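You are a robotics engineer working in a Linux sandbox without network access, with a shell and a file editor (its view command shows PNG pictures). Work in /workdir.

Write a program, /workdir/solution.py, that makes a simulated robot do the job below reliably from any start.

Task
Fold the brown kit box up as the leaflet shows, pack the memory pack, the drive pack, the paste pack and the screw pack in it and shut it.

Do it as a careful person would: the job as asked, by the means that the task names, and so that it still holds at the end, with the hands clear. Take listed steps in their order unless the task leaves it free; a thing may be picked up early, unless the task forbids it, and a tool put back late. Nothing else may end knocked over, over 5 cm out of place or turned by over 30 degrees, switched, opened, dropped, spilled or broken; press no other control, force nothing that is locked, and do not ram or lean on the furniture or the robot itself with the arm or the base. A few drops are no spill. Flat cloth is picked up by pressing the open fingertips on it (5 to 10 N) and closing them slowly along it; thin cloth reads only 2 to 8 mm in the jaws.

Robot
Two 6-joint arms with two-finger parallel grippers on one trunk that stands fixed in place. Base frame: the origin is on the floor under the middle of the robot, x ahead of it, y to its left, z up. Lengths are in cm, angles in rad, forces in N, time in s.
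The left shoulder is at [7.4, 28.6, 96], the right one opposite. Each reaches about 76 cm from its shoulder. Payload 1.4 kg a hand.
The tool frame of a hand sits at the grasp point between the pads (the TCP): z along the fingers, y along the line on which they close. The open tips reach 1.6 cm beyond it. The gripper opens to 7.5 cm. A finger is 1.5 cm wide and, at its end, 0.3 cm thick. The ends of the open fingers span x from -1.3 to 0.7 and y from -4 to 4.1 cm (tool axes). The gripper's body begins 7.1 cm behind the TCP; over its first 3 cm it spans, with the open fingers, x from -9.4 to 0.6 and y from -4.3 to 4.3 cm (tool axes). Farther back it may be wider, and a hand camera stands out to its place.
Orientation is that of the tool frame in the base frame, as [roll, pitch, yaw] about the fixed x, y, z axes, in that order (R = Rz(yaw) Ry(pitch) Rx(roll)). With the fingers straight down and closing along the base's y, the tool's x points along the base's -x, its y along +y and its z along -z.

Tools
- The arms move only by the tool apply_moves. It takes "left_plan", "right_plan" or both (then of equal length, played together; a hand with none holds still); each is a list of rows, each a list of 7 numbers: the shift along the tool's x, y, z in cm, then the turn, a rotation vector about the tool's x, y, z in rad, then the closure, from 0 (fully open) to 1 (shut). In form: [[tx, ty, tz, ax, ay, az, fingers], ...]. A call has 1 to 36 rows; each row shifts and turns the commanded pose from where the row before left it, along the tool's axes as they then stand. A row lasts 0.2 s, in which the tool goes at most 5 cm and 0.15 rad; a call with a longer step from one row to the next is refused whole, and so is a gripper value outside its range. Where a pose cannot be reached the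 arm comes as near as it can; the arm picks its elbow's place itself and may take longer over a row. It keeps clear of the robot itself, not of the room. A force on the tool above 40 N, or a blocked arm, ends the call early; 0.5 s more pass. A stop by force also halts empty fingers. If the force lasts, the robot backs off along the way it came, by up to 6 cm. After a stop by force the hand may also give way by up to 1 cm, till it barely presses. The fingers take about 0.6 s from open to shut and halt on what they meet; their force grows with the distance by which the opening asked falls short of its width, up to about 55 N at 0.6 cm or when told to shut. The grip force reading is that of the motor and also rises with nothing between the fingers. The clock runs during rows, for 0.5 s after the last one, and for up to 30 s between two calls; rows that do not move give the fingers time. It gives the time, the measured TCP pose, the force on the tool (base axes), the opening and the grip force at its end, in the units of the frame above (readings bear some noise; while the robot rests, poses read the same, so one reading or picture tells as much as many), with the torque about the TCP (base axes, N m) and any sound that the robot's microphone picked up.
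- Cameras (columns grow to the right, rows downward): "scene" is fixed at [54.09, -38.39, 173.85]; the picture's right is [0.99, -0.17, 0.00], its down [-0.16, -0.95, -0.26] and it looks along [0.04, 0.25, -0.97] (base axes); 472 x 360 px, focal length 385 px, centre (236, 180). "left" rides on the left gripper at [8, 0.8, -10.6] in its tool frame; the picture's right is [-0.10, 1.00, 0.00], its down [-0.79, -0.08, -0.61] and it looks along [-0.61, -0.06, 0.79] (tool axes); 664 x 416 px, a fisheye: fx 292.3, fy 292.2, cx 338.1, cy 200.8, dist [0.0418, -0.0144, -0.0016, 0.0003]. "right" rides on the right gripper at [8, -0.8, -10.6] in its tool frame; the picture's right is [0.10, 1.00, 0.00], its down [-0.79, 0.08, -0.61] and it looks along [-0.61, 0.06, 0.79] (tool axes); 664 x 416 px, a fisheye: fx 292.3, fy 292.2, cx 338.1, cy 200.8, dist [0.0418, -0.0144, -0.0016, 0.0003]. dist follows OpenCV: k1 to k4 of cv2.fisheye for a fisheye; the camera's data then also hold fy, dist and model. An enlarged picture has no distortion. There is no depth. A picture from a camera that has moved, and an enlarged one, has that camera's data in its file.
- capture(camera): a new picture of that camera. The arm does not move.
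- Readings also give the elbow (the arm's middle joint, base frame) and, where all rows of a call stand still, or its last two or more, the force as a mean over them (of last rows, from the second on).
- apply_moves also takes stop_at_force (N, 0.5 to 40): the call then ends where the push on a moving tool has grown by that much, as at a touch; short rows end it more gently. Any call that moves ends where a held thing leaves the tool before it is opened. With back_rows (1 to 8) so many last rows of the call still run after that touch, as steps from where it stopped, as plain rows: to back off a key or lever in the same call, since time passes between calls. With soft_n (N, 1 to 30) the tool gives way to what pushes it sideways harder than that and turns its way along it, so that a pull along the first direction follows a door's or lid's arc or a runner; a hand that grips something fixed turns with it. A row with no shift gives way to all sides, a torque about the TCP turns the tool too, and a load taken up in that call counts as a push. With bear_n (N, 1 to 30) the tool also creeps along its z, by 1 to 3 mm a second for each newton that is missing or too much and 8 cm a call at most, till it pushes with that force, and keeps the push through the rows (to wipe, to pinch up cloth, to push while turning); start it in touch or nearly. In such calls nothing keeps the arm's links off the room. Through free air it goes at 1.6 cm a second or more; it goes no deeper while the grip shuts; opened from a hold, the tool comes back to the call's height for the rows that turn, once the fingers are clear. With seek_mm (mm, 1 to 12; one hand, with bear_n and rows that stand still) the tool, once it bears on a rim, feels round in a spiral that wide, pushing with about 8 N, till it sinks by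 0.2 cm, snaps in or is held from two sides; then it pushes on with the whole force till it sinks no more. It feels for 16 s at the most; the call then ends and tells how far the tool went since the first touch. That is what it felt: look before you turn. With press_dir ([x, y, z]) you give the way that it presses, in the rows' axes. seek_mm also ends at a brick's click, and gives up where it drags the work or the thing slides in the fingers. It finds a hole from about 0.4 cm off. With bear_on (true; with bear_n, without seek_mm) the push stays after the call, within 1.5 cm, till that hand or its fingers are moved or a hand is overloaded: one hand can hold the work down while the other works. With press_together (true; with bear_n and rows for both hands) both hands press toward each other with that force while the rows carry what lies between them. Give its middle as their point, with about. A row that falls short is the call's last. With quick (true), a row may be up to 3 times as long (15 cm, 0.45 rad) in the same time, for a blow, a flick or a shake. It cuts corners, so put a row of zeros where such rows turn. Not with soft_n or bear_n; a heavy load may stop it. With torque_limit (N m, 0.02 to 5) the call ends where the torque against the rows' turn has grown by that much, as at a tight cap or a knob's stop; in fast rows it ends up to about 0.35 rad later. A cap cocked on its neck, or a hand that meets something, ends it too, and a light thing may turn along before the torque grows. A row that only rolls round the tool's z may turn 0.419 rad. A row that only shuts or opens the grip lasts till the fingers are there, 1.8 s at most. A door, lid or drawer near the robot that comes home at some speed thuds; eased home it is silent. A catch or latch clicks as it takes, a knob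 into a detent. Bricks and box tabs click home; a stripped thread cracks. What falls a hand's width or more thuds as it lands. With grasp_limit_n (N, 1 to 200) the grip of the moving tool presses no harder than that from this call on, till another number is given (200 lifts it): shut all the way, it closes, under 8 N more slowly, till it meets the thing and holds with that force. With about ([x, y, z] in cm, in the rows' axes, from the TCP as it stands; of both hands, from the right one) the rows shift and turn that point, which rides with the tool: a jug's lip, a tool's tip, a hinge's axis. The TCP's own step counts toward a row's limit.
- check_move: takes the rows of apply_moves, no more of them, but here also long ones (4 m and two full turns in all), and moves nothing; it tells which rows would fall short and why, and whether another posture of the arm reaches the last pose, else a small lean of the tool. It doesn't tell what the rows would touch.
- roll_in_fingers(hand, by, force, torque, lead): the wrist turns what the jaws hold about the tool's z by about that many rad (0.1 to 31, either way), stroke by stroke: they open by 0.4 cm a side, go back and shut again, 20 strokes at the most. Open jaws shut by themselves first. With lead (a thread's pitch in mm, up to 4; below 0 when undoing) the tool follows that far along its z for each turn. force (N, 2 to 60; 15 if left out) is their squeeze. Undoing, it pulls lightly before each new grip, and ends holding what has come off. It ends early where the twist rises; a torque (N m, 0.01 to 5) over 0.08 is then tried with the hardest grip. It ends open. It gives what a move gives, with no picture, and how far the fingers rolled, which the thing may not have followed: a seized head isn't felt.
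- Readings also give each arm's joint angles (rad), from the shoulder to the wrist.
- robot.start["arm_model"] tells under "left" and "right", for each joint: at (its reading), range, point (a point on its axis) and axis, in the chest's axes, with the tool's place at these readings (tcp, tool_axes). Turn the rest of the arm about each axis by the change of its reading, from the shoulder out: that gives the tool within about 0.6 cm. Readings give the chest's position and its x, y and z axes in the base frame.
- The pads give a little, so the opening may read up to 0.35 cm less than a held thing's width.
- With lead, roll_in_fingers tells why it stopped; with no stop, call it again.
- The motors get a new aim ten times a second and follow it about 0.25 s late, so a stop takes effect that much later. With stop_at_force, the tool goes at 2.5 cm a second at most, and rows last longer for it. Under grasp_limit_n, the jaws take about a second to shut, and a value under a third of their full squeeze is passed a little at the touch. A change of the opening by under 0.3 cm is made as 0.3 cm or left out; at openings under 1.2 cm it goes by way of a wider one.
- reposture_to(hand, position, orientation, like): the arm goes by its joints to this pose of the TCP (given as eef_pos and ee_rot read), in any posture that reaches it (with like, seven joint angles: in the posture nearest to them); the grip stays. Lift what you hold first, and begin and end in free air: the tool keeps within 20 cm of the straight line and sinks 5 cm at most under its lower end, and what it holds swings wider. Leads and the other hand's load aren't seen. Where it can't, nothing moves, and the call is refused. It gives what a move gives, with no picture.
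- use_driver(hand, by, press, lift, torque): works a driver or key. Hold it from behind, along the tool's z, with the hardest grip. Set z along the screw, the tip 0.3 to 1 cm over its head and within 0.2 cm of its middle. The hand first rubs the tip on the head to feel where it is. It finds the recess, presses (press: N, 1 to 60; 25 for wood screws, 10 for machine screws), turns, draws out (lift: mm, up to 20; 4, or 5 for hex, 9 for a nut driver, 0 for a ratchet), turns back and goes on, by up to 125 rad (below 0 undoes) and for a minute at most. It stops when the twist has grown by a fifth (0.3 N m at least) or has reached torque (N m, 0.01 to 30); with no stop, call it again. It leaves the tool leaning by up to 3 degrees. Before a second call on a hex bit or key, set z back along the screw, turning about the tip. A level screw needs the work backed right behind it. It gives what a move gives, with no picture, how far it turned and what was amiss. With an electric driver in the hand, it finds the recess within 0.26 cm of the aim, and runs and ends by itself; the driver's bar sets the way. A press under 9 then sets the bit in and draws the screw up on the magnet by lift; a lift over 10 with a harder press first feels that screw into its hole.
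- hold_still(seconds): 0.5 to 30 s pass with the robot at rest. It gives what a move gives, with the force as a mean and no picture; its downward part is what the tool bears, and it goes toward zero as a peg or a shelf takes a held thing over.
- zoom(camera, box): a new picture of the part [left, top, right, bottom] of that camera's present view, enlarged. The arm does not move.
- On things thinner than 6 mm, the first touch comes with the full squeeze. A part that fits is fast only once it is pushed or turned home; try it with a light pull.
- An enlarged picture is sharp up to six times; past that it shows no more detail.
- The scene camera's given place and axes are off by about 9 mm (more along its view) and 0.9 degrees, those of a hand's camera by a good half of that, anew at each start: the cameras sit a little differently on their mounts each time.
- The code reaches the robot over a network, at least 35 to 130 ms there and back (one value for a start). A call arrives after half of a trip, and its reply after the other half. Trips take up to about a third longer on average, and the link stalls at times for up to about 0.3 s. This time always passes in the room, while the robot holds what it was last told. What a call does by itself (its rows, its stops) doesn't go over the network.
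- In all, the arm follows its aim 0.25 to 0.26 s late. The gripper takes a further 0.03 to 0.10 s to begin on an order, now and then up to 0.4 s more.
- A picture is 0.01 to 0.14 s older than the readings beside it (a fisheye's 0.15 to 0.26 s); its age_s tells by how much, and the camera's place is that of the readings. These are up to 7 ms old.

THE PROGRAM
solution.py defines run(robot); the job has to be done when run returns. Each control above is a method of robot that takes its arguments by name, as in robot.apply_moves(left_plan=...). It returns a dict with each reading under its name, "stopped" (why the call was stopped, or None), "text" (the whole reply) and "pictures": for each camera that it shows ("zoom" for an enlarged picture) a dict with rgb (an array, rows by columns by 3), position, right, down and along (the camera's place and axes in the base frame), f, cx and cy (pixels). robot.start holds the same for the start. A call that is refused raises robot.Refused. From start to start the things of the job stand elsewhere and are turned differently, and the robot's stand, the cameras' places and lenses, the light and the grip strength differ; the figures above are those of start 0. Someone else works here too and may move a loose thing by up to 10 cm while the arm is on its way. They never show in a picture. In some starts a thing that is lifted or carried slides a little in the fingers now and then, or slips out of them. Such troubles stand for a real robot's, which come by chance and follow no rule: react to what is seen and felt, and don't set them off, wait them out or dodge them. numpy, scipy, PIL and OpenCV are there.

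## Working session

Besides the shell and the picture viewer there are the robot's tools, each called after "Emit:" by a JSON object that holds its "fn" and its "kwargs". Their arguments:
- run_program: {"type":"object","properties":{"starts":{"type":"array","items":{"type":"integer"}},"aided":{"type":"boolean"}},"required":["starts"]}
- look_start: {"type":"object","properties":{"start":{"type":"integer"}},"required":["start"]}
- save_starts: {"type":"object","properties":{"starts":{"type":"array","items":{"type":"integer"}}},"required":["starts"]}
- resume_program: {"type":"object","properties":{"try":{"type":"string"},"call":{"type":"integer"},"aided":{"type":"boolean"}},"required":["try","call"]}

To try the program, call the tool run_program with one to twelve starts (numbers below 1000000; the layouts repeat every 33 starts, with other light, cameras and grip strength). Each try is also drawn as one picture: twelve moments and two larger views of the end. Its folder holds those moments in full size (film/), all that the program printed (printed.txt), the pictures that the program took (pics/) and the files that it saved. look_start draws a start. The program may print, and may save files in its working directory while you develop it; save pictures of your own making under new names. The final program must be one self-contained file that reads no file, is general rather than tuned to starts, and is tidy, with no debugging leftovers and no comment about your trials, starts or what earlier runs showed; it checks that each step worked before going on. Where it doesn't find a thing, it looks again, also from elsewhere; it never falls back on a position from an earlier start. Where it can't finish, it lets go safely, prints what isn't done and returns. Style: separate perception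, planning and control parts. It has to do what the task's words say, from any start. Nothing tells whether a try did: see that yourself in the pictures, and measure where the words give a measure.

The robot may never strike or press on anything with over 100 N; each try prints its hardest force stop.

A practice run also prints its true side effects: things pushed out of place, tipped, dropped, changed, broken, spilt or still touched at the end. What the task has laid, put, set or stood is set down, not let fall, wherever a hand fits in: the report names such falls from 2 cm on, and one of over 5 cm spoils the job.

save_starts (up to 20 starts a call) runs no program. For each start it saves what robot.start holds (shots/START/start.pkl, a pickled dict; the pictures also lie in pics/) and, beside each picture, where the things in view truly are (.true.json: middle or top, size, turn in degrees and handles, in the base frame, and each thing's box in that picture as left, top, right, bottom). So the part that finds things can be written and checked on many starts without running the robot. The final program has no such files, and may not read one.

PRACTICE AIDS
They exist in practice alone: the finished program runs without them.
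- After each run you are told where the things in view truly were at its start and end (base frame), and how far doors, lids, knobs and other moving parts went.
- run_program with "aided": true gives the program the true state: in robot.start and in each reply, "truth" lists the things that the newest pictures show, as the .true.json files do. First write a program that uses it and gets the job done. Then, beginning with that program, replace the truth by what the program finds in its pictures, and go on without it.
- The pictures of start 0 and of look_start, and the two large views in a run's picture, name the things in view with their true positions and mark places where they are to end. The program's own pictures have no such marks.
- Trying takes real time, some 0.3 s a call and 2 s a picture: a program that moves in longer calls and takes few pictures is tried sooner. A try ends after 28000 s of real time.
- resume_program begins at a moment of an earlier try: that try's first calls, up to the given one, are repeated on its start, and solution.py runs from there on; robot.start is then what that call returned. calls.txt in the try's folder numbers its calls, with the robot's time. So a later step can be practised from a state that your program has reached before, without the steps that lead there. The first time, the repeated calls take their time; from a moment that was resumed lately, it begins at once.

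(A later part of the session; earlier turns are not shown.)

Emit:
{"fn": "run_program", "kwargs": {"starts": [37,38,41,42,44,45,47,48,50,51,36,58], "aided": true}}

```text
start 37: the program ran to its end; ended at 1900 s after 1026 calls; force stops 0; side effects: none; picture: runs/071_start37/film.png
truly, at the start (base frame, cm): brown kit box middle [27.9, 20.1, 74.1], turned -28.0 degrees; memory pack middle [52.6, 5.0, 75.2], turned -39.0 degrees; brown kit box inside top [28.0, 20.3, 74.3], turned -28.0 degrees; drive pack middle [57.0, 10.4, 75.2], turned -39.0 degrees; paste pack middle [48.1, -0.5, 75.3], turned -39.0 degrees; screw pack middle [43.9, -5.7, 75.3], turned -39.0 degrees; brown kit box back wall middle [32.0, 27.7, 74.1], turned to -0.0 degrees (shut 90.0, open 0.0); brown kit box lid middle [35.8, 34.8, 74.1], turned to -0.0 degrees (shut 90.0, open 0.0); brown kit box left back ear middle [21.8, 33.1, 74.1], turned to 0.0 degrees (shut 90.0, open 0.0); brown kit box right back ear middle [42.1, 22.1, 74.1], turned to 0.0 degrees (shut 90.0, open 0.0); brown kit box left lid wing middle [26.8, 40.0, 74.1], turned to 0.0 degrees (shut 90.0, open 0.0); brown kit box right lid wing middle [45.1, 30.0, 74.1], turned to 0.0 degrees (shut 90.0, open 0.0); brown kit box lid flap middle [39.4, 41.4, 74.1], turned to 0.0 degrees (shut 90.0, open 0.0); brown kit box left side middle [17.7, 25.6, 74.1], turned to 0.0 degrees (shut 90.0, open 0.0); brown kit box right side middle [38.1, 14.6, 74.1], turned to 0.0 degrees (shut 90.0, open 0.0); brown kit box inner wall middle [21.2, 7.8, 74.1], turned to -0.0 degrees (shut 90.0, open 0.0)
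truly, at the end (base frame, cm): brown kit box middle [36.7, 19.5, 74.1], turned -42.0 degrees; memory pack middle [38.9, 21.1, 75.1], turned -42.0 degrees; brown kit box inside top [36.8, 19.6, 74.3], turned -42.0 degrees; drive pack middle [38.7, 21.5, 76.8], turned -43.0 degrees; paste pack middle [35.9, 16.8, 75.2], turned -43.0 degrees; screw pack middle [35.3, 17.6, 77.0], turned 137.0 degrees; brown kit box left lid wing middle [30.6, 25.4, 77.5], turned to 97.2 degrees (shut 90.0, open 0.0); brown kit box left back ear middle [35.7, 28.2, 76.6], turned to 89.4 degrees (shut 90.0, open 0.0); brown kit box left side middle [29.8, 25.6, 76.6], turned to 89.3 degrees (shut 90.0, open 0.0); brown kit box lid middle [37.1, 20.1, 79.2], turned to 90.1 degrees (shut 90.0, open 0.0); brown kit box back wall middle [40.8, 24.2, 76.6], turned to 87.2 degrees (shut 90.0, open 0.0); brown kit box wall top middle [32.8, 15.1, 79.0], turned to 81.7 degrees (shut 90.0, open 0.0); brown kit box lid flap middle [33.3, 15.8, 77.5], turned to 89.1 degrees (shut 90.0, open 0.0); brown kit box inner wall middle [33.0, 15.4, 76.7], turned to 97.4 degrees (shut 90.0, open 0.0); brown kit box front wall middle [32.5, 14.9, 76.6], turned to 89.4 degrees (shut 90.0, open 0.0); brown kit box right back ear middle [45.4, 19.6, 76.6], turned to 89.4 degrees (shut 90.0, open 0.0)
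truly, parts that move: brown kit box back wall turns from 90 (shut) to 0 (open) degrees: -0 at the start, -2.2 to 87.2 on the way, 87.2 at the end; brown kit box lid turns from 90 (shut) to 0 (open) degrees: -0 at the start, -0 to 90.1 on the way, 90.1 at the end; brown kit box left back ear turns from 90 (shut) to 0 (open) degrees: 0 at the start, -30.8 to 151.7 on the way, 89.4 at the end; brown kit box right back ear turns from 90 (shut) to 0 (open) degrees: 0 at the start, -27.9 to 150.9 on the way, 89.4 at the end; brown kit box left lid wing turns from 90 (shut) to 0 (open) degrees: 0 at the start, 0 to 172 on the way, 97.2 at the end; brown kit box right lid wing turns from 90 (shut) to 0 (open) degrees: 0 at the start, 0 to 155.8 on the way, 88 at the end; brown kit box lid flap turns from 90 (shut) to 0 (open) degrees: 0 at the start, 0 to 109.7 on the way, 89.1 at the end; brown kit box left side turns from 90 (shut) to 0 (open) degrees: 0 at the start, 0 to 147.4 on the way, 89.3 at the end
The box is folded, packed and shut.

start 38: the program ran to its end; ended at 1588 s after 863 calls; force stops 0; side effects: none; picture: runs/071_start38/film.png
truly, at the start (base frame, cm): brown kit box middle [37.1, 15.5, 74.1], turned -64.0 degrees; memory pack middle [61.2, 0.1, 75.2], turned 3.0 degrees; brown kit box inside top [37.3, 15.6, 74.3], turned -64.0 degrees; drive pack middle [60.8, 7.1, 75.2], turned 3.0 degrees; paste pack middle [61.6, -6.9, 75.3], turned 3.0 degrees; screw pack middle [62.0, -13.5, 75.3], turned 3.0 degrees; brown kit box left side middle [32.1, 25.9, 74.1], turned to 0.0 degrees (shut 90.0, open 0.0); brown kit box left front ear middle [24.2, 22.1, 74.1], turned to -0.0 degrees (shut 90.0, open 0.0); brown kit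 box left back ear middle [39.8, 29.6, 74.1], turned to 0.0 degrees (shut 90.0, open 0.0); brown kit box right front ear middle [34.2, 1.3, 74.1], turned to -0.0 degrees (shut 90.0, open 0.0); brown kit box front wall middle [29.4, 11.8, 74.1], turned to -0.0 degrees (shut 90.0, open 0.0); brown kit box back wall middle [44.8, 19.2, 74.1], turned to -0.0 degrees (shut 90.0, open 0.0); brown kit box wall top middle [26.9, 10.6, 74.1], turned to -0.0 degrees (shut 90.0, open 0.0); brown kit box inner wall middle [24.5, 9.5, 74.1], turned to -0.0 degrees (shut 90.0, open 0.0); brown kit box right side middle [42.1, 5.1, 74.1], turned to 0.0 degrees (shut 90.0, open 0.0); brown kit box left lid wing middle [47.8, 32.3, 74.1], turned to 0.0 degrees (shut 90.0, open 0.0)
truly, at the end (base frame, cm): brown kit box middle [37.1, 9.2, 74.1], turned -44.0 degrees; memory pack middle [40.8, 9.4, 75.1], turned -44.0 degrees; brown kit box inside top [37.2, 9.3, 74.3], turned -44.0 degrees; drive pack middle [39.2, 11.0, 76.8], turned -44.0 degrees; paste pack middle [34.7, 8.2, 75.2], turned 135.0 degrees; screw pack middle [35.0, 8.0, 77.0], turned 135.0 degrees; brown kit box left back ear middle [36.5, 17.9, 76.5], turned to 89.4 degrees (shut 90.0, open 0.0); brown kit box left lid wing middle [31.3, 15.4, 77.1], turned to 94.3 degrees (shut 90.0, open 0.0); brown kit box left side middle [30.5, 15.5, 76.6], turned to 89.9 degrees (shut 90.0, open 0.0); brown kit box back wall middle [41.5, 13.7, 76.6], turned to 87.4 degrees (shut 90.0, open 0.0); brown kit box lid middle [37.6, 9.7, 78.9], turned to 93.4 degrees (shut 90.0, open 0.0); brown kit box wall top middle [33.0, 5.0, 79.0], turned to 83.5 degrees (shut 90.0, open 0.0); brown kit box lid flap middle [33.6, 5.6,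 76.8], turned to 86.3 degrees (shut 90.0, open 0.0); brown kit box inner wall middle [33.3, 5.2, 76.7], turned to 95.6 degrees (shut 90.0, open 0.0); brown kit box right back ear middle [45.8, 8.9, 76.5], turned to 89.4 degrees (shut 90.0, open 0.0); brown kit box front wall middle [32.8, 4.7, 76.6], turned to 89.4 degrees (shut 90.0, open 0.0)
truly, parts that move: brown kit box left side turns from 90 (shut) to 0 (open) degrees: 0 at the start, 0 to 144.2 on the way, 89.9 at the end; brown kit box left front ear turns from 90 (shut) to 0 (open) degrees: -0 at the start, -22.3 to 155.1 on the way, 89.6 at the end; brown kit box left back ear turns from 90 (shut) to 0 (open) degrees: 0 at the start, -22.3 to 154.3 on the way, 89.4 at the end; brown kit box right front ear turns from 90 (shut) to 0 (open) degrees: -0 at the start, -71 to 153.5 on the way, 89.6 at the end; brown kit box front wall turns from 90 (shut) to 0 (open) degrees: -0 at the start, -0 to 90.6 on the way, 89.4 at the end; brown kit box back wall turns from 90 (shut) to 0 (open) degrees: -0 at the start, -1.9 to 87.4 on the way, 87.4 at the end; brown kit box wall top turns from 90 (shut) to 0 (open) degrees: -0 at the start, -0 to 97.6 on the way, 83.5 at the end; brown kit box inner wall turns from 90 (shut) to 0 (open) degrees: -0 at the start, -0 to 100.5 on the way, 95.6 at the end
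The box is folded, packed and shut.

start 41: the program ran to its end; ended at 1838 s after 1005 calls; force stops 0; side effects: none; picture: runs/071_start41/film.png
truly, at the start (base frame, cm): brown kit box middle [42.8, 14.8, 74.1], turned -30.0 degrees; memory pack middle [61.1, -18.9, 75.2], turned 156.0 degrees; brown kit box inside top [42.8, 15.0, 74.3], turned -30.0 degrees; drive pack middle [58.2, -25.3, 75.2], turned 156.0 degrees; paste pack middle [64.0, -12.6, 75.3], turned 156.0 degrees; screw pack middle [66.7, -6.5, 75.3], turned 156.0 degrees; brown kit box left front ear middle [28.4, 13.0, 74.1], turned to -0.0 degrees (shut 90.0, open 0.0); brown kit box front wall middle [38.5, 7.4, 74.1], turned to -0.0 degrees (shut 90.0, open 0.0); brown kit box left side middle [32.7, 20.6, 74.1], turned to 0.0 degrees (shut 90.0, open 0.0); brown kit box wall top middle [37.1, 5.0, 74.1], turned to -0.0 degrees (shut 90.0, open 0.0); brown kit box inner wall middle [35.8, 2.7, 74.1], turned to -0.0 degrees (shut 90.0, open 0.0); brown kit box left back ear middle [37.0, 27.9, 74.1], turned to 0.0 degrees (shut 90.0, open 0.0); brown kit box back wall middle [47.0, 22.3, 74.1], turned to -0.0 degrees (shut 90.0, open 0.0); brown kit box right front ear middle [48.4, 1.5, 74.1], turned to -0.0 degrees (shut 90.0, open 0.0); brown kit box right side middle [52.8, 9.1, 74.1], turned to 0.0 degrees (shut 90.0, open 0.0); brown kit box left lid wing middle [42.1, 34.7, 74.1], turned to 0.0 degrees (shut 90.0, open 0.0)
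truly, at the end (base frame, cm): brown kit box middle [38.9, 4.0, 74.1], turned -40.0 degrees; memory pack middle [41.2, 6.2, 75.1], turned 136.0 degrees; brown kit box inside top [39.0, 4.2, 74.3], turned -40.0 degrees; drive pack middle [41.6, 5.4, 76.8], turned 134.0 degrees; paste pack middle [38.9, 1.2, 75.2], turned 140.0 degrees; screw pack middle [38.6, 1.9, 77.0], turned 141.0 degrees; brown kit box left lid wing middle [32.8, 9.7, 77.2], turned to 101.7 degrees (shut 90.0, open 0.0); brown kit box left side middle [31.9, 9.9, 76.6], turned to 90.7 degrees (shut 90.0, open 0.0); brown kit box back wall middle [43.0, 8.8, 76.6], turned to 87.4 degrees (shut 90.0, open 0.0); brown kit box lid middle [39.4, 4.6, 78.9], turned to 92.7 degrees (shut 90.0, open 0.0); brown kit box wall top middle [35.2, -0.4, 79.0], turned to 81.9 degrees (shut 90.0, open 0.0); brown kit box front wall middle [34.9, -0.7, 76.6], turned to 89.5 degrees (shut 90.0, open 0.0); brown kit box lid flap middle [35.7, 0.2, 77.0], turned to 87.0 degrees (shut 90.0, open 0.0); brown kit box inner wall middle [35.4, -0.1, 76.7], turned to 97.2 degrees (shut 90.0, open 0.0); brown kit box right side middle [45.9, -1.8, 76.6], turned to 90.3 degrees (shut 90.0, open 0.0); brown kit box right lid wing middle [45.9, -1.2, 77.2], turned to 89.7 degrees (shut 90.0, open 0.0)
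truly, parts that move: brown kit box left front ear turns from 90 (shut) to 0 (open) degrees: -0 at the start, -24.6 to 152.3 on the way, 89.6 at the end; brown kit box front wall turns from 90 (shut) to 0 (open) degrees: -0 at the start, -0.1 to 90.7 on the way, 89.5 at the end; brown kit box left side turns from 90 (shut) to 0 (open) degrees: 0 at the start, 0 to 144.9 on the way, 90.7 at the end; brown kit box wall top turns from 90 (shut) to 0 (open) degrees: -0 at the start, -0 to 91 on the way, 81.9 at the end; brown kit box inner wall turns from 90 (shut) to 0 (open) degrees: -0 at the start, -0 to 106.8 on the way, 97.2 at the end; brown kit box left back ear turns from 90 (shut) to 0 (open) degrees: 0 at the start, -24.6 to 155.2 on the way, 89.5 at the end; brown kit box back wall turns from 90 (shut) to 0 (open) degrees: -0 at the start, -1.9 to 87.4 on the way, 87.4 at the end; brown kit box right front ear turns from 90 (shut) to 0 (open) degrees: -0 at the start, -39.6 to 155 on the way, 89.6 at the end
The box is folded, packed and shut.

start 42: the program ran to its end; ended at 1749 s after 986 calls; force stops 0; side effects: none; picture: runs/071_start42/film.png
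truly, at the start (base frame, cm): brown kit box middle [45.8, 12.2, 74.1], turned -29.0 degrees; memory pack middle [63.8, -6.5, 75.2], turned -46.0 degrees; brown kit box inside top [45.9, 12.3, 74.3], turned -29.0 degrees; drive pack middle [68.8, -1.6, 75.2], turned -46.0 degrees; paste pack middle [58.7, -11.3, 75.3], turned -46.0 degrees; screw pack middle [53.8, -15.9, 75.3], turned -46.0 degrees; brown kit box left front ear middle [31.5, 10.2, 74.1], turned to -0.0 degrees (shut 90.0, open 0.0); brown kit box left side middle [35.8, 17.8, 74.1], turned to 0.0 degrees (shut 90.0, open 0.0); brown kit box front wall middle [41.7, 4.7, 74.1], turned to -0.0 degrees (shut 90.0, open 0.0); brown kit box left back ear middle [39.9, 25.2, 74.1], turned to 0.0 degrees (shut 90.0, open 0.0); brown kit box wall top middle [40.3, 2.3, 74.1], turned to -0.0 degrees (shut 90.0, open 0.0); brown kit box inner wall middle [39.0, -0.1, 74.1], turned to -0.0 degrees (shut 90.0, open 0.0); brown kit box back wall middle [50.0, 19.7, 74.1], turned to -0.0 degrees (shut 90.0, open 0.0); brown kit box left lid wing middle [45.0, 32.0, 74.1], turned to 0.0 degrees (shut 90.0, open 0.0); brown kit box right front ear middle [51.7, -1.1, 74.1], turned to -0.0 degrees (shut 90.0, open 0.0); brown kit box right side middle [55.9, 6.5, 74.1], turned to 0.0 degrees (shut 90.0, open 0.0)
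truly, at the end (base frame, cm): brown kit box middle [41.4, 5.4, 74.1], turned -34.0 degrees; brown kit box inside top [41.4, 5.5, 74.3], turned -34.0 degrees; drive pack middle [42.9, 7.6, 76.8], turned -35.0 degrees; brown kit box left back ear middle [39.3, 13.8, 76.5], turned to 89.4 degrees (shut 90.0, open 0.0); brown kit box left lid wing middle [34.6, 10.5, 77.1], turned to 98.4 degrees (shut 90.0, open 0.0); brown kit box left side middle [33.8, 10.5, 76.6], turned to 90.5 degrees (shut 90.0, open 0.0); brown kit box back wall middle [44.9, 10.6, 76.6], turned to 87.4 degrees (shut 90.0, open 0.0); brown kit box lid middle [41.8, 6.0, 78.9], turned to 93.2 degrees (shut 90.0, open 0.0); brown kit box wall top middle [38.1, 0.6, 79.0], turned to 83.3 degrees (shut 90.0, open 0.0); brown kit box right back ear middle [50.0, 6.6, 76.5], turned to 89.4 degrees (shut 90.0, open 0.0); brown kit box lid flap middle [38.5, 1.2, 76.9], turned to 86.5 degrees (shut 90.0, open 0.0); brown kit box inner wall middle [38.3, 0.9, 76.7], turned to 95.8 degrees (shut 90.0, open 0.0); brown kit box front wall middle [37.9, 0.3, 76.6], turned to 89.4 degrees (shut 90.0, open 0.0); brown kit box right lid wing middle [48.7, 0.9, 77.1], turned to 92.5 degrees (shut 90.0, open 0.0)
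truly, parts that move: brown kit box left front ear turns from 90 (shut) to 0 (open) degrees: -0 at the start, -26.3 to 152.5 on the way, 89.6 at the end; brown kit box left side turns from 90 (shut) to 0 (open) degrees: 0 at the start, 0 to 145.6 on the way, 90.5 at the end; brown kit box front wall turns from 90 (shut) to 0 (open) degrees: -0 at the start, -0 to 90.6 on the way, 89.4 at the end; brown kit box left back ear turns from 90 (shut) to 0 (open) degrees: 0 at the start, -26.3 to 152.9 on the way, 89.4 at the end; brown kit box wall top turns from 90 (shut) to 0 (open) degrees: -0 at the start, -0 to 97.5 on the way, 83.3 at the end; brown kit box inner wall turns from 90 (shut) to 0 (open) degrees: -0 at the start, -0 to 99.9 on the way, 95.8 at the end; brown kit box back wall turns from 90 (shut) to 0 (open) degrees: -0 at the start, -1.5 to 87.4 on the way, 87.4 at the end; brown kit box left lid wing turns from 90 (shut) to 0 (open) degrees: 0 at the start, 0 to 172 on the way, 98.4 at the end
The box is folded, packed and shut.

start 44: the program ran to its end; ended at 1721 s after 950 calls; force stops 0; side effects: none; picture: runs/071_start44/film.png
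truly, at the start (base frame, cm): brown kit box middle [42.0, 8.2, 74.1], turned -54.0 degrees; memory pack middle [56.4, -10.5, 75.2], turned 110.0 degrees; brown kit box inside top [42.2, 8.3, 74.3], turned -54.0 degrees; drive pack middle [49.8, -12.9, 75.2], turned 110.0 degrees; paste pack middle [63.0, -8.2, 75.3], turned 110.0 degrees; screw pack middle [69.3, -5.9, 75.3], turned 110.0 degrees; brown kit box left front ear middle [28.2, 12.4, 74.1], turned to -0.0 degrees (shut 90.0, open 0.0); brown kit box left side middle [35.2, 17.6, 74.1], turned to 0.0 degrees (shut 90.0, open 0.0); brown kit box front wall middle [35.1, 3.2, 74.1], turned to -0.0 degrees (shut 90.0, open 0.0); brown kit box wall top middle [32.9, 1.6, 74.1], turned to -0.0 degrees (shut 90.0, open 0.0); brown kit box inner wall middle [30.7, 0.0, 74.1], turned to -0.0 degrees (shut 90.0, open 0.0); brown kit box right front ear middle [41.8, -6.3, 74.1], turned to -0.0 degrees (shut 90.0, open 0.0); brown kit box left back ear middle [42.1, 22.6, 74.1], turned to 0.0 degrees (shut 90.0, open 0.0); brown kit box back wall middle [49.0, 13.3, 74.1], turned to -0.0 degrees (shut 90.0, open 0.0); brown kit box right side middle [48.9, -1.1, 74.1], turned to 0.0 degrees (shut 90.0, open 0.0); brown kit box left lid wing middle [49.5, 26.6, 74.1], turned to 0.0 degrees (shut 90.0, open 0.0)
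truly, at the end (base frame, cm): brown kit box middle [39.2, 6.1, 74.1], turned -42.0 degrees; brown kit box inside top [39.3, 6.2, 74.3], turned -42.0 degrees; drive pack middle [41.1, 8.3, 76.8], turned 137.0 degrees; paste pack middle [38.1, 3.9, 75.2], turned -42.0 degrees; screw pack middle [37.6, 4.4, 77.0], turned 138.0 degrees; brown kit box left lid wing middle [33.2, 12.0, 77.1], turned to 100.5 degrees (shut 90.0, open 0.0); brown kit box left side middle [32.4, 12.2, 76.6], turned to 90.4 degrees (shut 90.0, open 0.0); brown kit box back wall middle [43.4, 10.7, 76.6], turned to 87.4 degrees (shut 90.0, open 0.0); brown kit box lid middle [39.6, 6.6, 78.9], turned to 93.2 degrees (shut 90.0, open 0.0); brown kit box wall top middle [35.3, 1.7, 79.0], turned to 84.4 degrees (shut 90.0, open 0.0); brown kit box lid flap middle [35.8, 2.3, 76.8], turned to 86.4 degrees (shut 90.0, open 0.0); brown kit box inner wall middle [35.5, 2.0, 76.7], turned to 94.7 degrees (shut 90.0, open 0.0); brown kit box right back ear middle [47.9, 6.1, 76.5], turned to 89.5 degrees (shut 90.0, open 0.0); brown kit box front wall middle [35.1, 1.5, 76.6], turned to 89.4 degrees (shut 90.0, open 0.0); brown kit box right side middle [46.0, 0.0, 76.6], turned to 90.7 degrees (shut 90.0, open 0.0); brown kit box right lid wing middle [45.8, 0.8, 77.1], turned to 98.2 degrees (shut 90.0, open 0.0)
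truly, parts that move: brown kit box left front ear turns from 90 (shut) to 0 (open) degrees: -0 at the start, -19.3 to 158.1 on the way, 89.6 at the end; brown kit box left side turns from 90 (shut) to 0 (open) degrees: 0 at the start, 0 to 143 on the way, 90.4 at the end; brown kit box front wall turns from 90 (shut) to 0 (open) degrees: -0 at the start, -0 to 90.7 on the way, 89.4 at the end; brown kit box wall top turns from 90 (shut) to 0 (open) degrees: -0 at the start, -0.1 to 97.5 on the way, 84.4 at the end; brown kit box inner wall turns from 90 (shut) to 0 (open) degrees: -0 at the start, -0 to 100 on the way, 94.7 at the end; brown kit box right front ear turns from 90 (shut) to 0 (open) degrees: -0 at the start, -30.2 to 152.3 on the way, 89.6 at the end; brown kit box left back ear turns from 90 (shut) to 0 (open) degrees: 0 at the start, -19.3 to 151.1 on the way, 89.4 at the end; brown kit box back wall turns from 90 (shut) to 0 (open) degrees: -0 at the start, -1.7 to 87.4 on the way, 87.4 at the end
The box is folded, packed and shut.

start 45: the program ran to its end; ended at 1754 s after 973 calls; force stops 0; side effects: none; picture: runs/071_start45/film.png
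truly, at the start (base frame, cm): brown kit box middle [25.5, 20.1, 74.1], turned -35.0 degrees; memory pack middle [57.1, -7.9, 75.2], turned -179.0 degrees; brown kit box inside top [25.6, 20.2, 74.3], turned -35.0 degrees; drive pack middle [57.3, -14.9, 75.2], turned -179.0 degrees; paste pack middle [57.0, -0.9, 75.3], turned -179.0 degrees; screw pack middle [56.9, 5.8, 75.3], turned -179.0 degrees; brown kit box back wall middle [30.5, 27.1, 74.1], turned to -0.0 degrees (shut 90.0, open 0.0); brown kit box right back ear middle [39.9, 20.4, 74.1], turned to 0.0 degrees (shut 90.0, open 0.0); brown kit box right front ear middle [30.0, 6.3, 74.1], turned to -0.0 degrees (shut 90.0, open 0.0); brown kit box right side middle [35.0, 13.4, 74.1], turned to 0.0 degrees (shut 90.0, open 0.0); brown kit box lid middle [35.1, 33.7, 74.1], turned to -0.0 degrees (shut 90.0, open 0.0); brown kit box right lid wing middle [43.8, 27.9, 74.1], turned to 0.0 degrees (shut 90.0, open 0.0); brown kit box front wall middle [20.6, 13.0, 74.1], turned to -0.0 degrees (shut 90.0, open 0.0); brown kit box left back ear middle [21.0, 33.7, 74.1], turned to 0.0 degrees (shut 90.0, open 0.0); brown kit box left side middle [16.1, 26.7, 74.1], turned to 0.0 degrees (shut 90.0, open 0.0); brown kit box wall top middle [19.1, 10.8, 74.1], turned to -0.0 degrees (shut 90.0, open 0.0)
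truly, at the end (base frame, cm): brown kit box middle [38.1, 13.9, 74.1], turned -43.0 degrees; memory pack middle [41.5, 14.8, 75.1], turned 137.0 degrees; brown kit box inside top [38.3, 14.0, 74.3], turned -43.0 degrees; drive pack middle [41.2, 15.2, 76.8], turned 136.0 degrees; paste pack middle [37.9, 11.3, 75.2], turned 135.0 degrees; screw pack middle [38.3, 11.7, 77.0], turned 134.0 degrees; brown kit box left back ear middle [37.4, 22.6, 76.6], turned to 89.4 degrees (shut 90.0, open 0.0); brown kit box left lid wing middle [32.3, 19.9, 77.2], turned to 101.0 degrees (shut 90.0, open 0.0); brown kit box left side middle [31.4, 20.2, 76.6], turned to 89.2 degrees (shut 90.0, open 0.0); brown kit box back wall middle [42.4, 18.5, 76.6], turned to 87.4 degrees (shut 90.0, open 0.0); brown kit box lid middle [38.6, 14.4, 79.0], turned to 92.5 degrees (shut 90.0, open 0.0); brown kit box left front ear middle [29.6, 13.9, 76.6], turned to 89.6 degrees (shut 90.0, open 0.0); brown kit box wall top middle [34.1, 9.6, 79.0], turned to 81.4 degrees (shut 90.0, open 0.0); brown kit box lid flap middle [34.7, 10.2, 77.0], turned to 87.1 degrees (shut 90.0, open 0.0); brown kit box inner wall middle [34.4, 9.9, 76.7], turned to 97.7 degrees (shut 90.0, open 0.0); brown kit box front wall middle [33.9, 9.4, 76.6], turned to 89.5 degrees (shut 90.0, open 0.0)
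truly, parts that move: brown kit box back wall turns from 90 (shut) to 0 (open) degrees: -0 at the start, -1.9 to 87.4 on the way, 87.4 at the end; brown kit box right back ear turns from 90 (shut) to 0 (open) degrees: 0 at the start, -22.7 to 144 on the way, 89.4 at the end; brown kit box right front ear turns from 90 (shut) to 0 (open) degrees: -0 at the start, -22.7 to 157.4 on the way, 89.6 at the end; brown kit box right side turns from 90 (shut) to 0 (open) degrees: 0 at the start, 0 to 144.3 on the way, 89.7 at the end; brown kit box lid turns from 90 (shut) to 0 (open) degrees: -0 at the start, -0 to 92.5 on the way, 92.5 at the end; brown kit box right lid wing turns from 90 (shut) to 0 (open) degrees: 0 at the start, 0 to 167.7 on the way, 96.2 at the end; brown kit box front wall turns from 90 (shut) to 0 (open) degrees: -0 at the start, -0 to 90.8 on the way, 89.5 at the end; brown kit box left back ear turns from 90 (shut) to 0 (open) degrees: 0 at the start, -23.8 to 151.2 on the way, 89.4 at the end
The box is folded, packed and shut.

start 47: the program ran to its end; ended at 2178 s after 1143 calls; force stops 0; side effects: none; picture: runs/071_start47/film.png
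truly, at the start (base frame, cm): brown kit box middle [42.6, 14.1, 74.1], turned -29.0 degrees; memory pack middle [64.6, -5.9, 75.2], turned -50.0 degrees; brown kit box inside top [42.7, 14.3, 74.3], turned -29.0 degrees; drive pack middle [70.0, -1.4, 75.2], turned -50.0 degrees; paste pack middle [59.3, -10.3, 75.3], turned -50.0 degrees; screw pack middle [54.1, -14.6, 75.3], turned -50.0 degrees; brown kit box left front ear middle [28.2, 12.2, 74.1], turned to -0.0 degrees (shut 90.0, open 0.0); brown kit box left side middle [32.5, 19.8, 74.1], turned to 0.0 degrees (shut 90.0, open 0.0); brown kit box left back ear middle [36.7, 27.2, 74.1], turned to 0.0 degrees (shut 90.0, open 0.0); brown kit box inner wall middle [35.7, 1.9, 74.1], turned to -0.0 degrees (shut 90.0, open 0.0); brown kit box front wall middle [38.4, 6.7, 74.1], turned to -0.0 degrees (shut 90.0, open 0.0); brown kit box wall top middle [37.1, 4.3, 74.1], turned to -0.0 degrees (shut 90.0, open 0.0); brown kit box back wall middle [46.8, 21.6, 74.1], turned to -0.0 degrees (shut 90.0, open 0.0); brown kit box right front ear middle [48.4, 0.9, 74.1], turned to -0.0 degrees (shut 90.0, open 0.0); brown kit box left lid wing middle [41.8, 34.0, 74.1], turned to 0.0 degrees (shut 90.0, open 0.0); brown kit box lid middle [50.7, 28.6, 74.1], turned to -0.0 degrees (shut 90.0, open 0.0)
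truly, at the end (base frame, cm): brown kit box middle [38.6, 2.9, 74.1], turned -38.0 degrees; memory pack middle [40.9, 4.1, 75.1], turned -39.0 degrees; brown kit box inside top [38.7, 3.0, 74.3], turned -38.0 degrees; drive pack middle [41.5, 4.3, 76.8], turned -40.0 degrees; paste pack middle [36.9, 1.2, 75.2], turned 141.0 degrees; screw pack middle [37.0, 1.3, 77.0], turned 142.0 degrees; brown kit box left back ear middle [37.0, 11.5, 76.5], turned to 89.4 degrees (shut 90.0, open 0.0); brown kit box left lid wing middle [32.2, 8.4, 77.0], turned to 98.7 degrees (shut 90.0, open 0.0); brown kit box left side middle [31.3, 8.5, 76.6], turned to 90.2 degrees (shut 90.0, open 0.0); brown kit box back wall middle [42.4, 7.9, 76.6], turned to 87.5 degrees (shut 90.0, open 0.0); brown kit box lid middle [39.0, 3.4, 78.7], turned to 94.6 degrees (shut 90.0, open 0.0); brown kit box wall top middle [35.0, -1.7, 79.0], turned to 81.1 degrees (shut 90.0, open 0.0); brown kit box front wall middle [34.8, -2.0, 76.6], turned to 89.5 degrees (shut 90.0, open 0.0); brown kit box inner wall middle [35.2, -1.4, 76.7], turned to 97.9 degrees (shut 90.0, open 0.0); brown kit box lid flap middle [35.5, -1.1, 76.6], turned to 85.1 degrees (shut 90.0, open 0.0); brown kit box right back ear middle [47.2, 3.6, 76.5], turned to 89.5 degrees (shut 90.0, open 0.0)
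truly, parts that move: brown kit box left front ear turns from 90 (shut) to 0 (open) degrees: -0 at the start, -27.9 to 150.9 on the way, 89.6 at the end; brown kit box left side turns from 90 (shut) to 0 (open) degrees: 0 at the start, 0 to 146.7 on the way, 90.2 at the end; brown kit box left back ear turns from 90 (shut) to 0 (open) degrees: 0 at the start, -27.9 to 150.1 on the way, 89.4 at the end; brown kit box inner wall turns from 90 (shut) to 0 (open) degrees: -0 at the start, -0 to 100.9 on the way, 97.9 at the end; brown kit box front wall turns from 90 (shut) to 0 (open) degrees: -0 at the start, -0 to 90.6 on the way, 89.5 at the end; brown kit box wall top turns from 90 (shut) to 0 (open) degrees: -0 at the start, -0 to 97.5 on the way, 81.1 at the end; brown kit box back wall turns from 90 (shut) to 0 (open) degrees: -0 at the start, -1.6 to 87.5 on the way, 87.5 at the end; brown kit box right front ear turns from 90 (shut) to 0 (open) degrees: -0 at the start, -32.9 to 154.5 on the way, 89.6 at the end
The box is folded, packed and shut.

start 48: the program ran to its end; ended at 1712 s after 947 calls; force stops 0; side effects: none; picture: runs/071_start48/film.png
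truly, at the start (base frame, cm): brown kit box middle [34.2, 17.4, 74.1], turned -62.0 degrees; memory pack middle [61.0, -10.4, 75.2], turned 175.0 degrees; brown kit box inside top [34.4, 17.4, 74.3], turned -62.0 degrees; drive pack middle [60.5, -17.4, 75.2], turned 175.0 degrees; paste pack middle [61.6, -3.5, 75.3], turned 175.0 degrees; screw pack middle [62.2, 3.2, 75.3], turned 175.0 degrees; brown kit box front wall middle [26.7, 13.3, 74.1], turned to -0.0 degrees (shut 90.0, open 0.0); brown kit box right front ear middle [31.9, 3.1, 74.1], turned to -0.0 degrees (shut 90.0, open 0.0); brown kit box wall top middle [24.2, 12.1, 74.1], turned to -0.0 degrees (shut 90.0, open 0.0); brown kit box inner wall middle [21.9, 10.8, 74.1], turned to -0.0 degrees (shut 90.0, open 0.0); brown kit box left front ear middle [21.1, 23.5, 74.1], turned to -0.0 degrees (shut 90.0, open 0.0); brown kit box left side middle [28.8, 27.6, 74.1], turned to 0.0 degrees (shut 90.0, open 0.0); brown kit box back wall middle [41.8, 21.4, 74.1], turned to -0.0 degrees (shut 90.0, open 0.0); brown kit box right side middle [39.7, 7.2, 74.1], turned to 0.0 degrees (shut 90.0, open 0.0); brown kit box left back ear middle [36.3, 31.6, 74.1], turned to 0.0 degrees (shut 90.0, open 0.0); brown kit box right back ear middle [47.2, 11.2, 74.1], turned to 0.0 degrees (shut 90.0, open 0.0)
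truly, at the end (base frame, cm): brown kit box middle [38.5, 4.0, 74.1], turned -35.0 degrees; memory pack middle [40.8, 5.1, 75.1], turned 145.0 degrees; brown kit box inside top [38.6, 4.1, 74.3], turned -35.0 degrees; drive pack middle [40.8, 5.0, 76.8], turned 145.0 degrees; paste pack middle [37.6, 1.4, 75.2], turned 146.0 degrees; screw pack middle [37.3, 2.7, 77.0], turned -36.0 degrees; brown kit box left back ear middle [36.6, 12.5, 76.5], turned to 89.5 degrees (shut 90.0, open 0.0); brown kit box left lid wing middle [31.9, 9.3, 76.9], turned to 97.8 degrees (shut 90.0, open 0.0); brown kit box left side middle [31.1, 9.2, 76.6], turned to 90.6 degrees (shut 90.0, open 0.0); brown kit box back wall middle [42.1, 9.1, 76.6], turned to 87.6 degrees (shut 90.0, open 0.0); brown kit box lid middle [38.9, 4.6, 78.7], turned to 95.0 degrees (shut 90.0, open 0.0); brown kit box wall top middle [35.2, -0.8, 79.0], turned to 86.4 degrees (shut 90.0, open 0.0); brown kit box front wall middle [35.0, -1.1, 76.6], turned to 89.4 degrees (shut 90.0, open 0.0); brown kit box inner wall middle [35.4, -0.5, 76.6], turned to 92.8 degrees (shut 90.0, open 0.0); brown kit box lid flap middle [35.7, -0.1, 76.5], turned to 84.7 degrees (shut 90.0, open 0.0); brown kit box right back ear middle [47.2, 5.1, 76.6], turned to 89.4 degrees (shut 90.0, open 0.0)
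truly, parts that move: brown kit box front wall turns from 90 (shut) to 0 (open) degrees: -0 at the start, -0 to 90.6 on the way, 89.4 at the end; brown kit box right front ear turns from 90 (shut) to 0 (open) degrees: -0 at the start, -28.7 to 154.7 on the way, 89.6 at the end; brown kit box wall top turns from 90 (shut) to 0 (open) degrees: -0 at the start, -0 to 97.6 on the way, 86.4 at the end; brown kit box inner wall turns from 90 (shut) to 0 (open) degrees: -0 at the start, -0 to 101.3 on the way, 92.8 at the end; brown kit box left front ear turns from 90 (shut) to 0 (open) degrees: -0 at the start, -27.4 to 150.2 on the way, 89.6 at the end; brown kit box left side turns from 90 (shut) to 0 (open) degrees: 0 at the start, 0 to 146 on the way, 90.6 at the end; brown kit box back wall turns from 90 (shut) to 0 (open) degrees: -0 at the start, -1.6 to 87.6 on the way, 87.6 at the end; brown kit box right side turns from 90 (shut) to 0 (open) degrees: 0 at the start, 0 to 146.9 on the way, 89.9 at the end
The box is folded, packed and shut.

start 50: the program ran to its end; ended at 1799 s after 1009 calls; force stops 0; side effects: none; picture: runs/071_start50/film.png
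truly, at the start (base frame, cm): brown kit box middle [48.3, 18.5, 74.1], turned -75.0 degrees; memory pack middle [48.9, -14.9, 75.2], turned -125.0 degrees; brown kit box inside top [48.5, 18.5, 74.3], turned -75.0 degrees; drive pack middle [54.6, -18.9, 75.2], turned -125.0 degrees; paste pack middle [43.1, -10.9, 75.3], turned -125.0 degrees; screw pack middle [37.7, -7.1, 75.3], turned -125.0 degrees; brown kit box inner wall middle [34.8, 14.9, 74.1], turned to -0.0 degrees (shut 90.0, open 0.0); brown kit box wall top middle [37.4, 15.6, 74.1], turned to -0.0 degrees (shut 90.0, open 0.0); brown kit box front wall middle [40.0, 16.3, 74.1], turned to -0.0 degrees (shut 90.0, open 0.0); goods tray middle [46.0, -12.9, 74.6], turned -125.0 degrees; brown kit box right front ear middle [42.8, 5.1, 74.1], turned to -0.0 degrees (shut 90.0, open 0.0); brown kit box left front ear middle [36.9, 27.4, 74.1], turned to -0.0 degrees (shut 90.0, open 0.0); brown kit box right side middle [51.2, 7.3, 74.1], turned to 0.0 degrees (shut 90.0, open 0.0); brown kit box left side middle [45.4, 29.7, 74.1], turned to 0.0 degrees (shut 90.0, open 0.0); brown kit box back wall middle [56.6, 20.6, 74.1], turned to -0.0 degrees (shut 90.0, open 0.0); brown kit box right back ear middle [59.5, 9.5, 74.1], turned to 0.0 degrees (shut 90.0, open 0.0)
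truly, at the end (base frame, cm): brown kit box middle [41.1, 7.7, 74.1], turned -40.0 degrees; memory pack middle [41.8, 10.5, 75.1], turned -40.0 degrees; brown kit box inside top [41.2, 7.8, 74.3], turned -40.0 degrees; drive pack middle [42.8, 10.2, 76.8], turned -40.0 degrees; paste pack middle [39.1, 6.7, 75.2], turned -40.0 degrees; screw pack middle [40.4, 6.2, 77.0], turned -40.0 degrees; brown kit box left side middle [34.1, 13.6, 76.6], turned to 90.1 degrees (shut 90.0, open 0.0); brown kit box left lid wing middle [35.0, 13.4, 77.0], turned to 102.5 degrees (shut 90.0, open 0.0); brown kit box back wall middle [45.1, 12.5, 76.6], turned to 87.6 degrees (shut 90.0, open 0.0); goods tray middle [46.3, -14.1, 74.6], turned -124.0 degrees; brown kit box lid middle [41.5, 8.2, 78.7], turned to 95.1 degrees (shut 90.0, open 0.0); yellow cloth middle [59.3, -48.7, 75.8], its own corners [[47.8, -50.2, 74.2], [58.0, -48.2, 74.1], [64.5, -40.9, 74.6], [55.5, -53.9, 74.2]], 22% lying open; brown kit box wall top middle [37.3, 3.2, 79.0], turned to 83.3 degrees (shut 90.0, open 0.0); brown kit box lid flap middle [37.9, 3.9, 76.5], turned to 84.6 degrees (shut 90.0, open 0.0); brown kit box inner wall middle [37.6, 3.5, 76.7], turned to 95.8 degrees (shut 90.0, open 0.0); brown kit box front wall middle [37.1, 3.0, 76.6], turned to 89.4 degrees (shut 90.0, open 0.0)
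truly, parts that move: brown kit box inner wall turns from 90 (shut) to 0 (open) degrees: -0 at the start, -0 to 99.8 on the way, 95.8 at the end; brown kit box wall top turns from 90 (shut) to 0 (open) degrees: -0 at the start, -0.1 to 97.5 on the way, 83.3 at the end; brown kit box front wall turns from 90 (shut) to 0 (open) degrees: -0 at the start, -0 to 90.7 on the way, 89.4 at the end; brown kit box right front ear turns from 90 (shut) to 0 (open) degrees: -0 at the start, -39.3 to 151.5 on the way, 89.6 at the end; brown kit box left front ear turns from 90 (shut) to 0 (open) degrees: -0 at the start, -18.4 to 152.9 on the way, 89.6 at the end; brown kit box right side turns from 90 (shut) to 0 (open) degrees: 0 at the start, 0 to 149.4 on the way, 90.1 at the end; brown kit box left side turns from 90 (shut) to 0 (open) degrees: 0 at the start, 0 to 142.6 on the way, 90.1 at the end; brown kit box back wall turns from 90 (shut) to 0 (open) degrees: -0 at the start, -1.7 to 87.6 on the way, 87.6 at the end
The box is folded, packed and shut.

start 51: the program ran to its end; ended at 1384 s after 732 calls; force stops 0; side effects: none; picture: runs/071_start51/film.png
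truly, at the start (base frame, cm): brown kit box middle [41.2, 15.3, 74.1], turned -32.0 degrees; memory pack middle [65.9, -3.8, 75.2], turned -42.0 degrees; brown kit box inside top [41.2, 15.4, 74.3], turned -32.0 degrees; drive pack middle [70.6, 1.4, 75.2], turned -42.0 degrees; paste pack middle [61.3, -9.0, 75.3], turned -42.0 degrees; screw pack middle [56.8, -14.0, 75.3], turned -42.0 degrees; brown kit box left side middle [31.3, 21.4, 74.1], turned to 0.0 degrees (shut 90.0, open 0.0); brown kit box left back ear middle [35.8, 28.6, 74.1], turned to 0.0 degrees (shut 90.0, open 0.0); brown kit box left front ear middle [26.7, 13.9, 74.1], turned to -0.0 degrees (shut 90.0, open 0.0); brown kit box back wall middle [45.7, 22.5, 74.1], turned to -0.0 degrees (shut 90.0, open 0.0); brown kit box front wall middle [36.6, 8.0, 74.1], turned to -0.0 degrees (shut 90.0, open 0.0); brown kit box wall top middle [35.2, 5.6, 74.1], turned to -0.0 degrees (shut 90.0, open 0.0); brown kit box inner wall middle [33.7, 3.4, 74.1], turned to -0.0 degrees (shut 90.0, open 0.0); brown kit box left lid wing middle [41.2, 35.1, 74.1], turned to 0.0 degrees (shut 90.0, open 0.0); brown kit box lid middle [49.9, 29.4, 74.1], turned to -0.0 degrees (shut 90.0, open 0.0); brown kit box right side middle [51.0, 9.1, 74.1], turned to 0.0 degrees (shut 90.0, open 0.0)
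truly, at the end (base frame, cm): brown kit box middle [40.0, 4.4, 74.2], turned -4.0 degrees; memory pack middle [65.9, -3.8, 75.2], turned -42.0 degrees; brown kit box inside top [40.0, 4.6, 74.3], turned -4.0 degrees; drive pack middle [70.6, 1.4, 75.2], turned -42.0 degrees; paste pack middle [61.3, -9.0, 75.3], turned -42.0 degrees; screw pack middle [56.8, -14.0, 75.3], turned -42.0 degrees; brown kit box lid flap middle [41.6, 27.5, 79.4], turned to 1.1 degrees (shut 90.0, open 0.0); brown kit box left lid wing middle [30.7, 21.5, 76.5], turned to 0.2 degrees (shut 90.0, open 0.0); brown kit box lid middle [41.1, 20.5, 76.4], turned to 23.0 degrees (shut 90.0, open 0.0); brown kit box left back ear middle [33.6, 10.6, 76.9], turned to 91.8 degrees (shut 90.0, open 0.0); brown kit box right lid wing middle [51.6, 20.1, 76.5], turned to 0.2 degrees (shut 90.0, open 0.0); brown kit box back wall middle [40.6, 13.0, 74.2], turned to -0.0 degrees (shut 90.0, open 0.0); brown kit box right back ear middle [46.8, 10.2, 76.5], turned to 80.0 degrees (shut 90.0, open 0.0); brown kit box left side middle [30.6, 5.1, 76.5], turned to 82.3 degrees (shut 90.0, open 0.0); brown kit box wall top middle [39.4, -4.7, 78.3], turned to 32.6 degrees (shut 90.0, open 0.0); brown kit box inner wall middle [39.5, -2.6, 79.6], turned to 70.8 degrees (shut 90.0, open 0.0)
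truly, parts that move: brown kit box left side turns from 90 (shut) to 0 (open) degrees: 0 at the start, 0 to 138.4 on the way, 82.3 at the end; brown kit box left back ear turns from 90 (shut) to 0 (open) degrees: 0 at the start, -8.1 to 157.3 on the way, 91.8 at the end; brown kit box left front ear turns from 90 (shut) to 0 (open) degrees: -0 at the start, -8.1 to 152.4 on the way, 88.1 at the end; brown kit box back wall turns from 90 (shut) to 0 (open) degrees: -0 at the start, -1.6 to 14.3 on the way, -0 at the end; brown kit box front wall turns from 90 (shut) to 0 (open) degrees: -0 at the start, -0 to 91 on the way, 52.4 at the end; brown kit box wall top turns from 90 (shut) to 0 (open) degrees: -0 at the start, -0 to 97.8 on the way, 32.6 at the end; brown kit box inner wall turns from 90 (shut) to 0 (open) degrees: -0 at the start, -0 to 118.8 on the way, 70.8 at the end; brown kit box left lid wing turns from 90 (shut) to 0 (open) degrees: 0 at the start, 0 to 0.2 on the way, 0.2 at the end
Stopped: could not tuck the inner wall in. Not done: fold the box, pack it, shut it, put the tray back.

start 36: the program ran to its end; ended at 2117 s after 1117 calls; force stops 0; side effects: none; picture: runs/071_start36/film.png
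truly, at the start (base frame, cm): brown kit box middle [38.1, 20.5, 74.1], turned -20.0 degrees; memory pack middle [60.5, 6.6, 75.2], turned -42.0 degrees; brown kit box inside top [38.2, 20.6, 74.3], turned -20.0 degrees; drive pack middle [65.1, 11.9, 75.2], turned -42.0 degrees; paste pack middle [55.8, 1.4, 75.3], turned -42.0 degrees; screw pack middle [51.3, -3.6, 75.3], turned -42.0 degrees; brown kit box inner wall middle [33.4, 7.3, 74.1], turned to -0.0 degrees (shut 90.0, open 0.0); brown kit box left side middle [27.2, 24.3, 74.1], turned to 0.0 degrees (shut 90.0, open 0.0); brown kit box left back ear middle [30.1, 32.4, 74.1], turned to 0.0 degrees (shut 90.0, open 0.0); brown kit box wall top middle [34.3, 9.8, 74.1], turned to -0.0 degrees (shut 90.0, open 0.0); brown kit box left front ear middle [24.3, 16.1, 74.1], turned to -0.0 degrees (shut 90.0, open 0.0); brown kit box back wall middle [41.0, 28.5, 74.1], turned to -0.0 degrees (shut 90.0, open 0.0); brown kit box front wall middle [35.3, 12.4, 74.1], turned to -0.0 degrees (shut 90.0, open 0.0); brown kit box left lid wing middle [34.0, 39.9, 74.1], turned to 0.0 degrees (shut 90.0, open 0.0); brown kit box lid middle [43.7, 36.1, 74.1], turned to -0.0 degrees (shut 90.0, open 0.0); brown kit box right front ear middle [46.1, 8.3, 74.1], turned to -0.0 degrees (shut 90.0, open 0.0)
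truly, at the end (base frame, cm): brown kit box middle [35.6, 7.9, 74.1], turned -37.0 degrees; memory pack middle [37.6, 9.7, 75.1], turned -36.0 degrees; brown kit box inside top [35.7, 8.0, 74.3], turned -37.0 degrees; drive pack middle [37.9, 9.5, 76.8], turned -36.0 degrees; paste pack middle [34.5, 5.5, 75.2], turned 143.0 degrees; screw pack middle [34.5, 5.6, 77.0], turned -36.0 degrees; brown kit box left back ear middle [33.9, 16.5, 76.6], turned to 89.4 degrees (shut 90.0, open 0.0); brown kit box left lid wing middle [29.1, 13.3, 77.2], turned to 97.6 degrees (shut 90.0, open 0.0); brown kit box left side middle [28.2, 13.4, 76.6], turned to 89.8 degrees (shut 90.0, open 0.0); brown kit box back wall middle [39.3, 12.9, 76.6], turned to 87.4 degrees (shut 90.0, open 0.0); brown kit box lid middle [36.0, 8.5, 79.0], turned to 92.5 degrees (shut 90.0, open 0.0); brown kit box right back ear middle [44.2, 8.7, 76.5], turned to 89.5 degrees (shut 90.0, open 0.0); brown kit box wall top middle [32.1, 3.2, 79.0], turned to 82.8 degrees (shut 90.0, open 0.0); brown kit box lid flap middle [32.6, 3.9, 77.0], turned to 87.1 degrees (shut 90.0, open 0.0); brown kit box inner wall middle [32.3, 3.5, 76.7], turned to 96.2 degrees (shut 90.0, open 0.0); brown kit box front wall middle [31.9, 2.9, 76.6], turned to 89.4 degrees (shut 90.0, open 0.0)
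truly, parts that move: brown kit box inner wall turns from 90 (shut) to 0 (open) degrees: -0 at the start, -0 to 101.6 on the way, 96.2 at the end; brown kit box left side turns from 90 (shut) to 0 (open) degrees: 0 at the start, -0.5 to 146.5 on the way, 89.8 at the end; brown kit box left back ear turns from 90 (shut) to 0 (open) degrees: 0 at the start, -27.9 to 153.4 on the way, 89.4 at the end; brown kit box wall top turns from 90 (shut) to 0 (open) degrees: -0 at the start, -0 to 97.8 on the way, 82.8 at the end; brown kit box left front ear turns from 90 (shut) to 0 (open) degrees: -0 at the start, -27.9 to 153 on the way, 89.6 at the end; brown kit box back wall turns from 90 (shut) to 0 (open) degrees: -0 at the start, -1.7 to 87.4 on the way, 87.4 at the end; brown kit box front wall turns from 90 (shut) to 0 (open) degrees: -0 at the start, -0 to 90.6 on the way, 89.4 at the end; brown kit box left lid wing turns from 90 (shut) to 0 (open) degrees: 0 at the start, 0 to 172 on the way, 97.6 at the end
The box is folded, packed and shut.

start 58: the program ran to its end; ended at 1679 s after 888 calls; force stops 0; side effects: none; picture: runs/071_start58/film.png
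truly, at the start (base frame, cm): brown kit box middle [44.1, 6.3, 74.1], turned -32.0 degrees; memory pack middle [69.1, -14.9, 75.2], turned -120.0 degrees; brown kit box inside top [44.2, 6.4, 74.3], turned -32.0 degrees; drive pack middle [75.2, -18.4, 75.2], turned -120.0 degrees; paste pack middle [63.0, -11.4, 75.3], turned -120.0 degrees; screw pack middle [57.2, -8.1, 75.3], turned -120.0 degrees; brown kit box inner wall middle [36.7, -5.7, 74.1], turned to -0.0 degrees (shut 90.0, open 0.0); brown kit box left side middle [34.2, 12.3, 74.1], turned to 0.0 degrees (shut 90.0, open 0.0); brown kit box wall top middle [38.1, -3.4, 74.1], turned to -0.0 degrees (shut 90.0, open 0.0); brown kit box left front ear middle [29.6, 4.9, 74.1], turned to -0.0 degrees (shut 90.0, open 0.0); brown kit box front wall middle [39.6, -1.0, 74.1], turned to -0.0 degrees (shut 90.0, open 0.0); brown kit box left back ear middle [38.7, 19.6, 74.1], turned to 0.0 degrees (shut 90.0, open 0.0); brown kit box right front ear middle [49.3, -7.2, 74.1], turned to -0.0 degrees (shut 90.0, open 0.0); brown kit box back wall middle [48.6, 13.6, 74.1], turned to -0.0 degrees (shut 90.0, open 0.0); brown kit box left lid wing middle [44.0, 26.2, 74.1], turned to 0.0 degrees (shut 90.0, open 0.0); brown kit box right side middle [53.9, 0.2, 74.1], turned to 0.0 degrees (shut 90.0, open 0.0)
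truly, at the end (base frame, cm): brown kit box middle [38.1, 2.9, 74.1], turned -42.0 degrees; brown kit box inside top [38.2, 3.1, 74.3], turned -42.0 degrees; paste pack middle [36.5, 1.2, 75.2], turned -42.0 degrees; brown kit box left lid wing middle [32.1, 8.9, 77.3], turned to 97.8 degrees (shut 90.0, open 0.0); brown kit box left side middle [31.3, 9.0, 76.6], turned to 90.4 degrees (shut 90.0, open 0.0); brown kit box back wall middle [42.3, 7.6, 76.6], turned to 87.3 degrees (shut 90.0, open 0.0); brown kit box lid middle [38.6, 3.5, 79.0], turned to 91.7 degrees (shut 90.0, open 0.0); brown kit box wall top middle [34.2, -1.4, 79.0], turned to 81.8 degrees (shut 90.0, open 0.0); brown kit box front wall middle [34.0, -1.7, 76.6], turned to 89.5 degrees (shut 90.0, open 0.0); brown kit box inner wall middle [34.4, -1.1, 76.7], turned to 97.2 degrees (shut 90.0, open 0.0); brown kit box lid flap middle [34.7, -0.8, 77.2], turned to 87.8 degrees (shut 90.0, open 0.0); brown kit box right side middle [44.9, -3.2, 76.6], turned to 90.7 degrees (shut 90.0, open 0.0); brown kit box right lid wing middle [44.6, -2.4, 77.3], turned to 98.9 degrees (shut 90.0, open 0.0); brown kit box right back ear middle [46.8, 3.0, 76.5], turned to 89.4 degrees (shut 90.0, open 0.0)
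truly, parts that move: brown kit box inner wall turns from 90 (shut) to 0 (open) degrees: -0 at the start, -0 to 102.8 on the way, 97.2 at the end; brown kit box left side turns from 90 (shut) to 0 (open) degrees: 0 at the start, 0 to 146.5 on the way, 90.4 at the end; brown kit box wall top turns from 90 (shut) to 0 (open) degrees: -0 at the start, -0 to 97.7 on the way, 81.8 at the end; brown kit box left front ear turns from 90 (shut) to 0 (open) degrees: -0 at the start, -27.9 to 158.1 on the way, 89.6 at the end; brown kit box front wall turns from 90 (shut) to 0 (open) degrees: -0 at the start, -0 to 91 on the way, 89.5 at the end; brown kit box left back ear turns from 90 (shut) to 0 (open) degrees: 0 at the start, -27.9 to 152.3 on the way, 89.4 at the end; brown kit box right front ear turns from 90 (shut) to 0 (open) degrees: -0 at the start, -50.2 to 141.3 on the way, 89.6 at the end; brown kit box back wall turns from 90 (shut) to 0 (open) degrees: -0 at the start, -1.6 to 87.3 on the way, 87.3 at the end
The box is folded, packed and shut.
```

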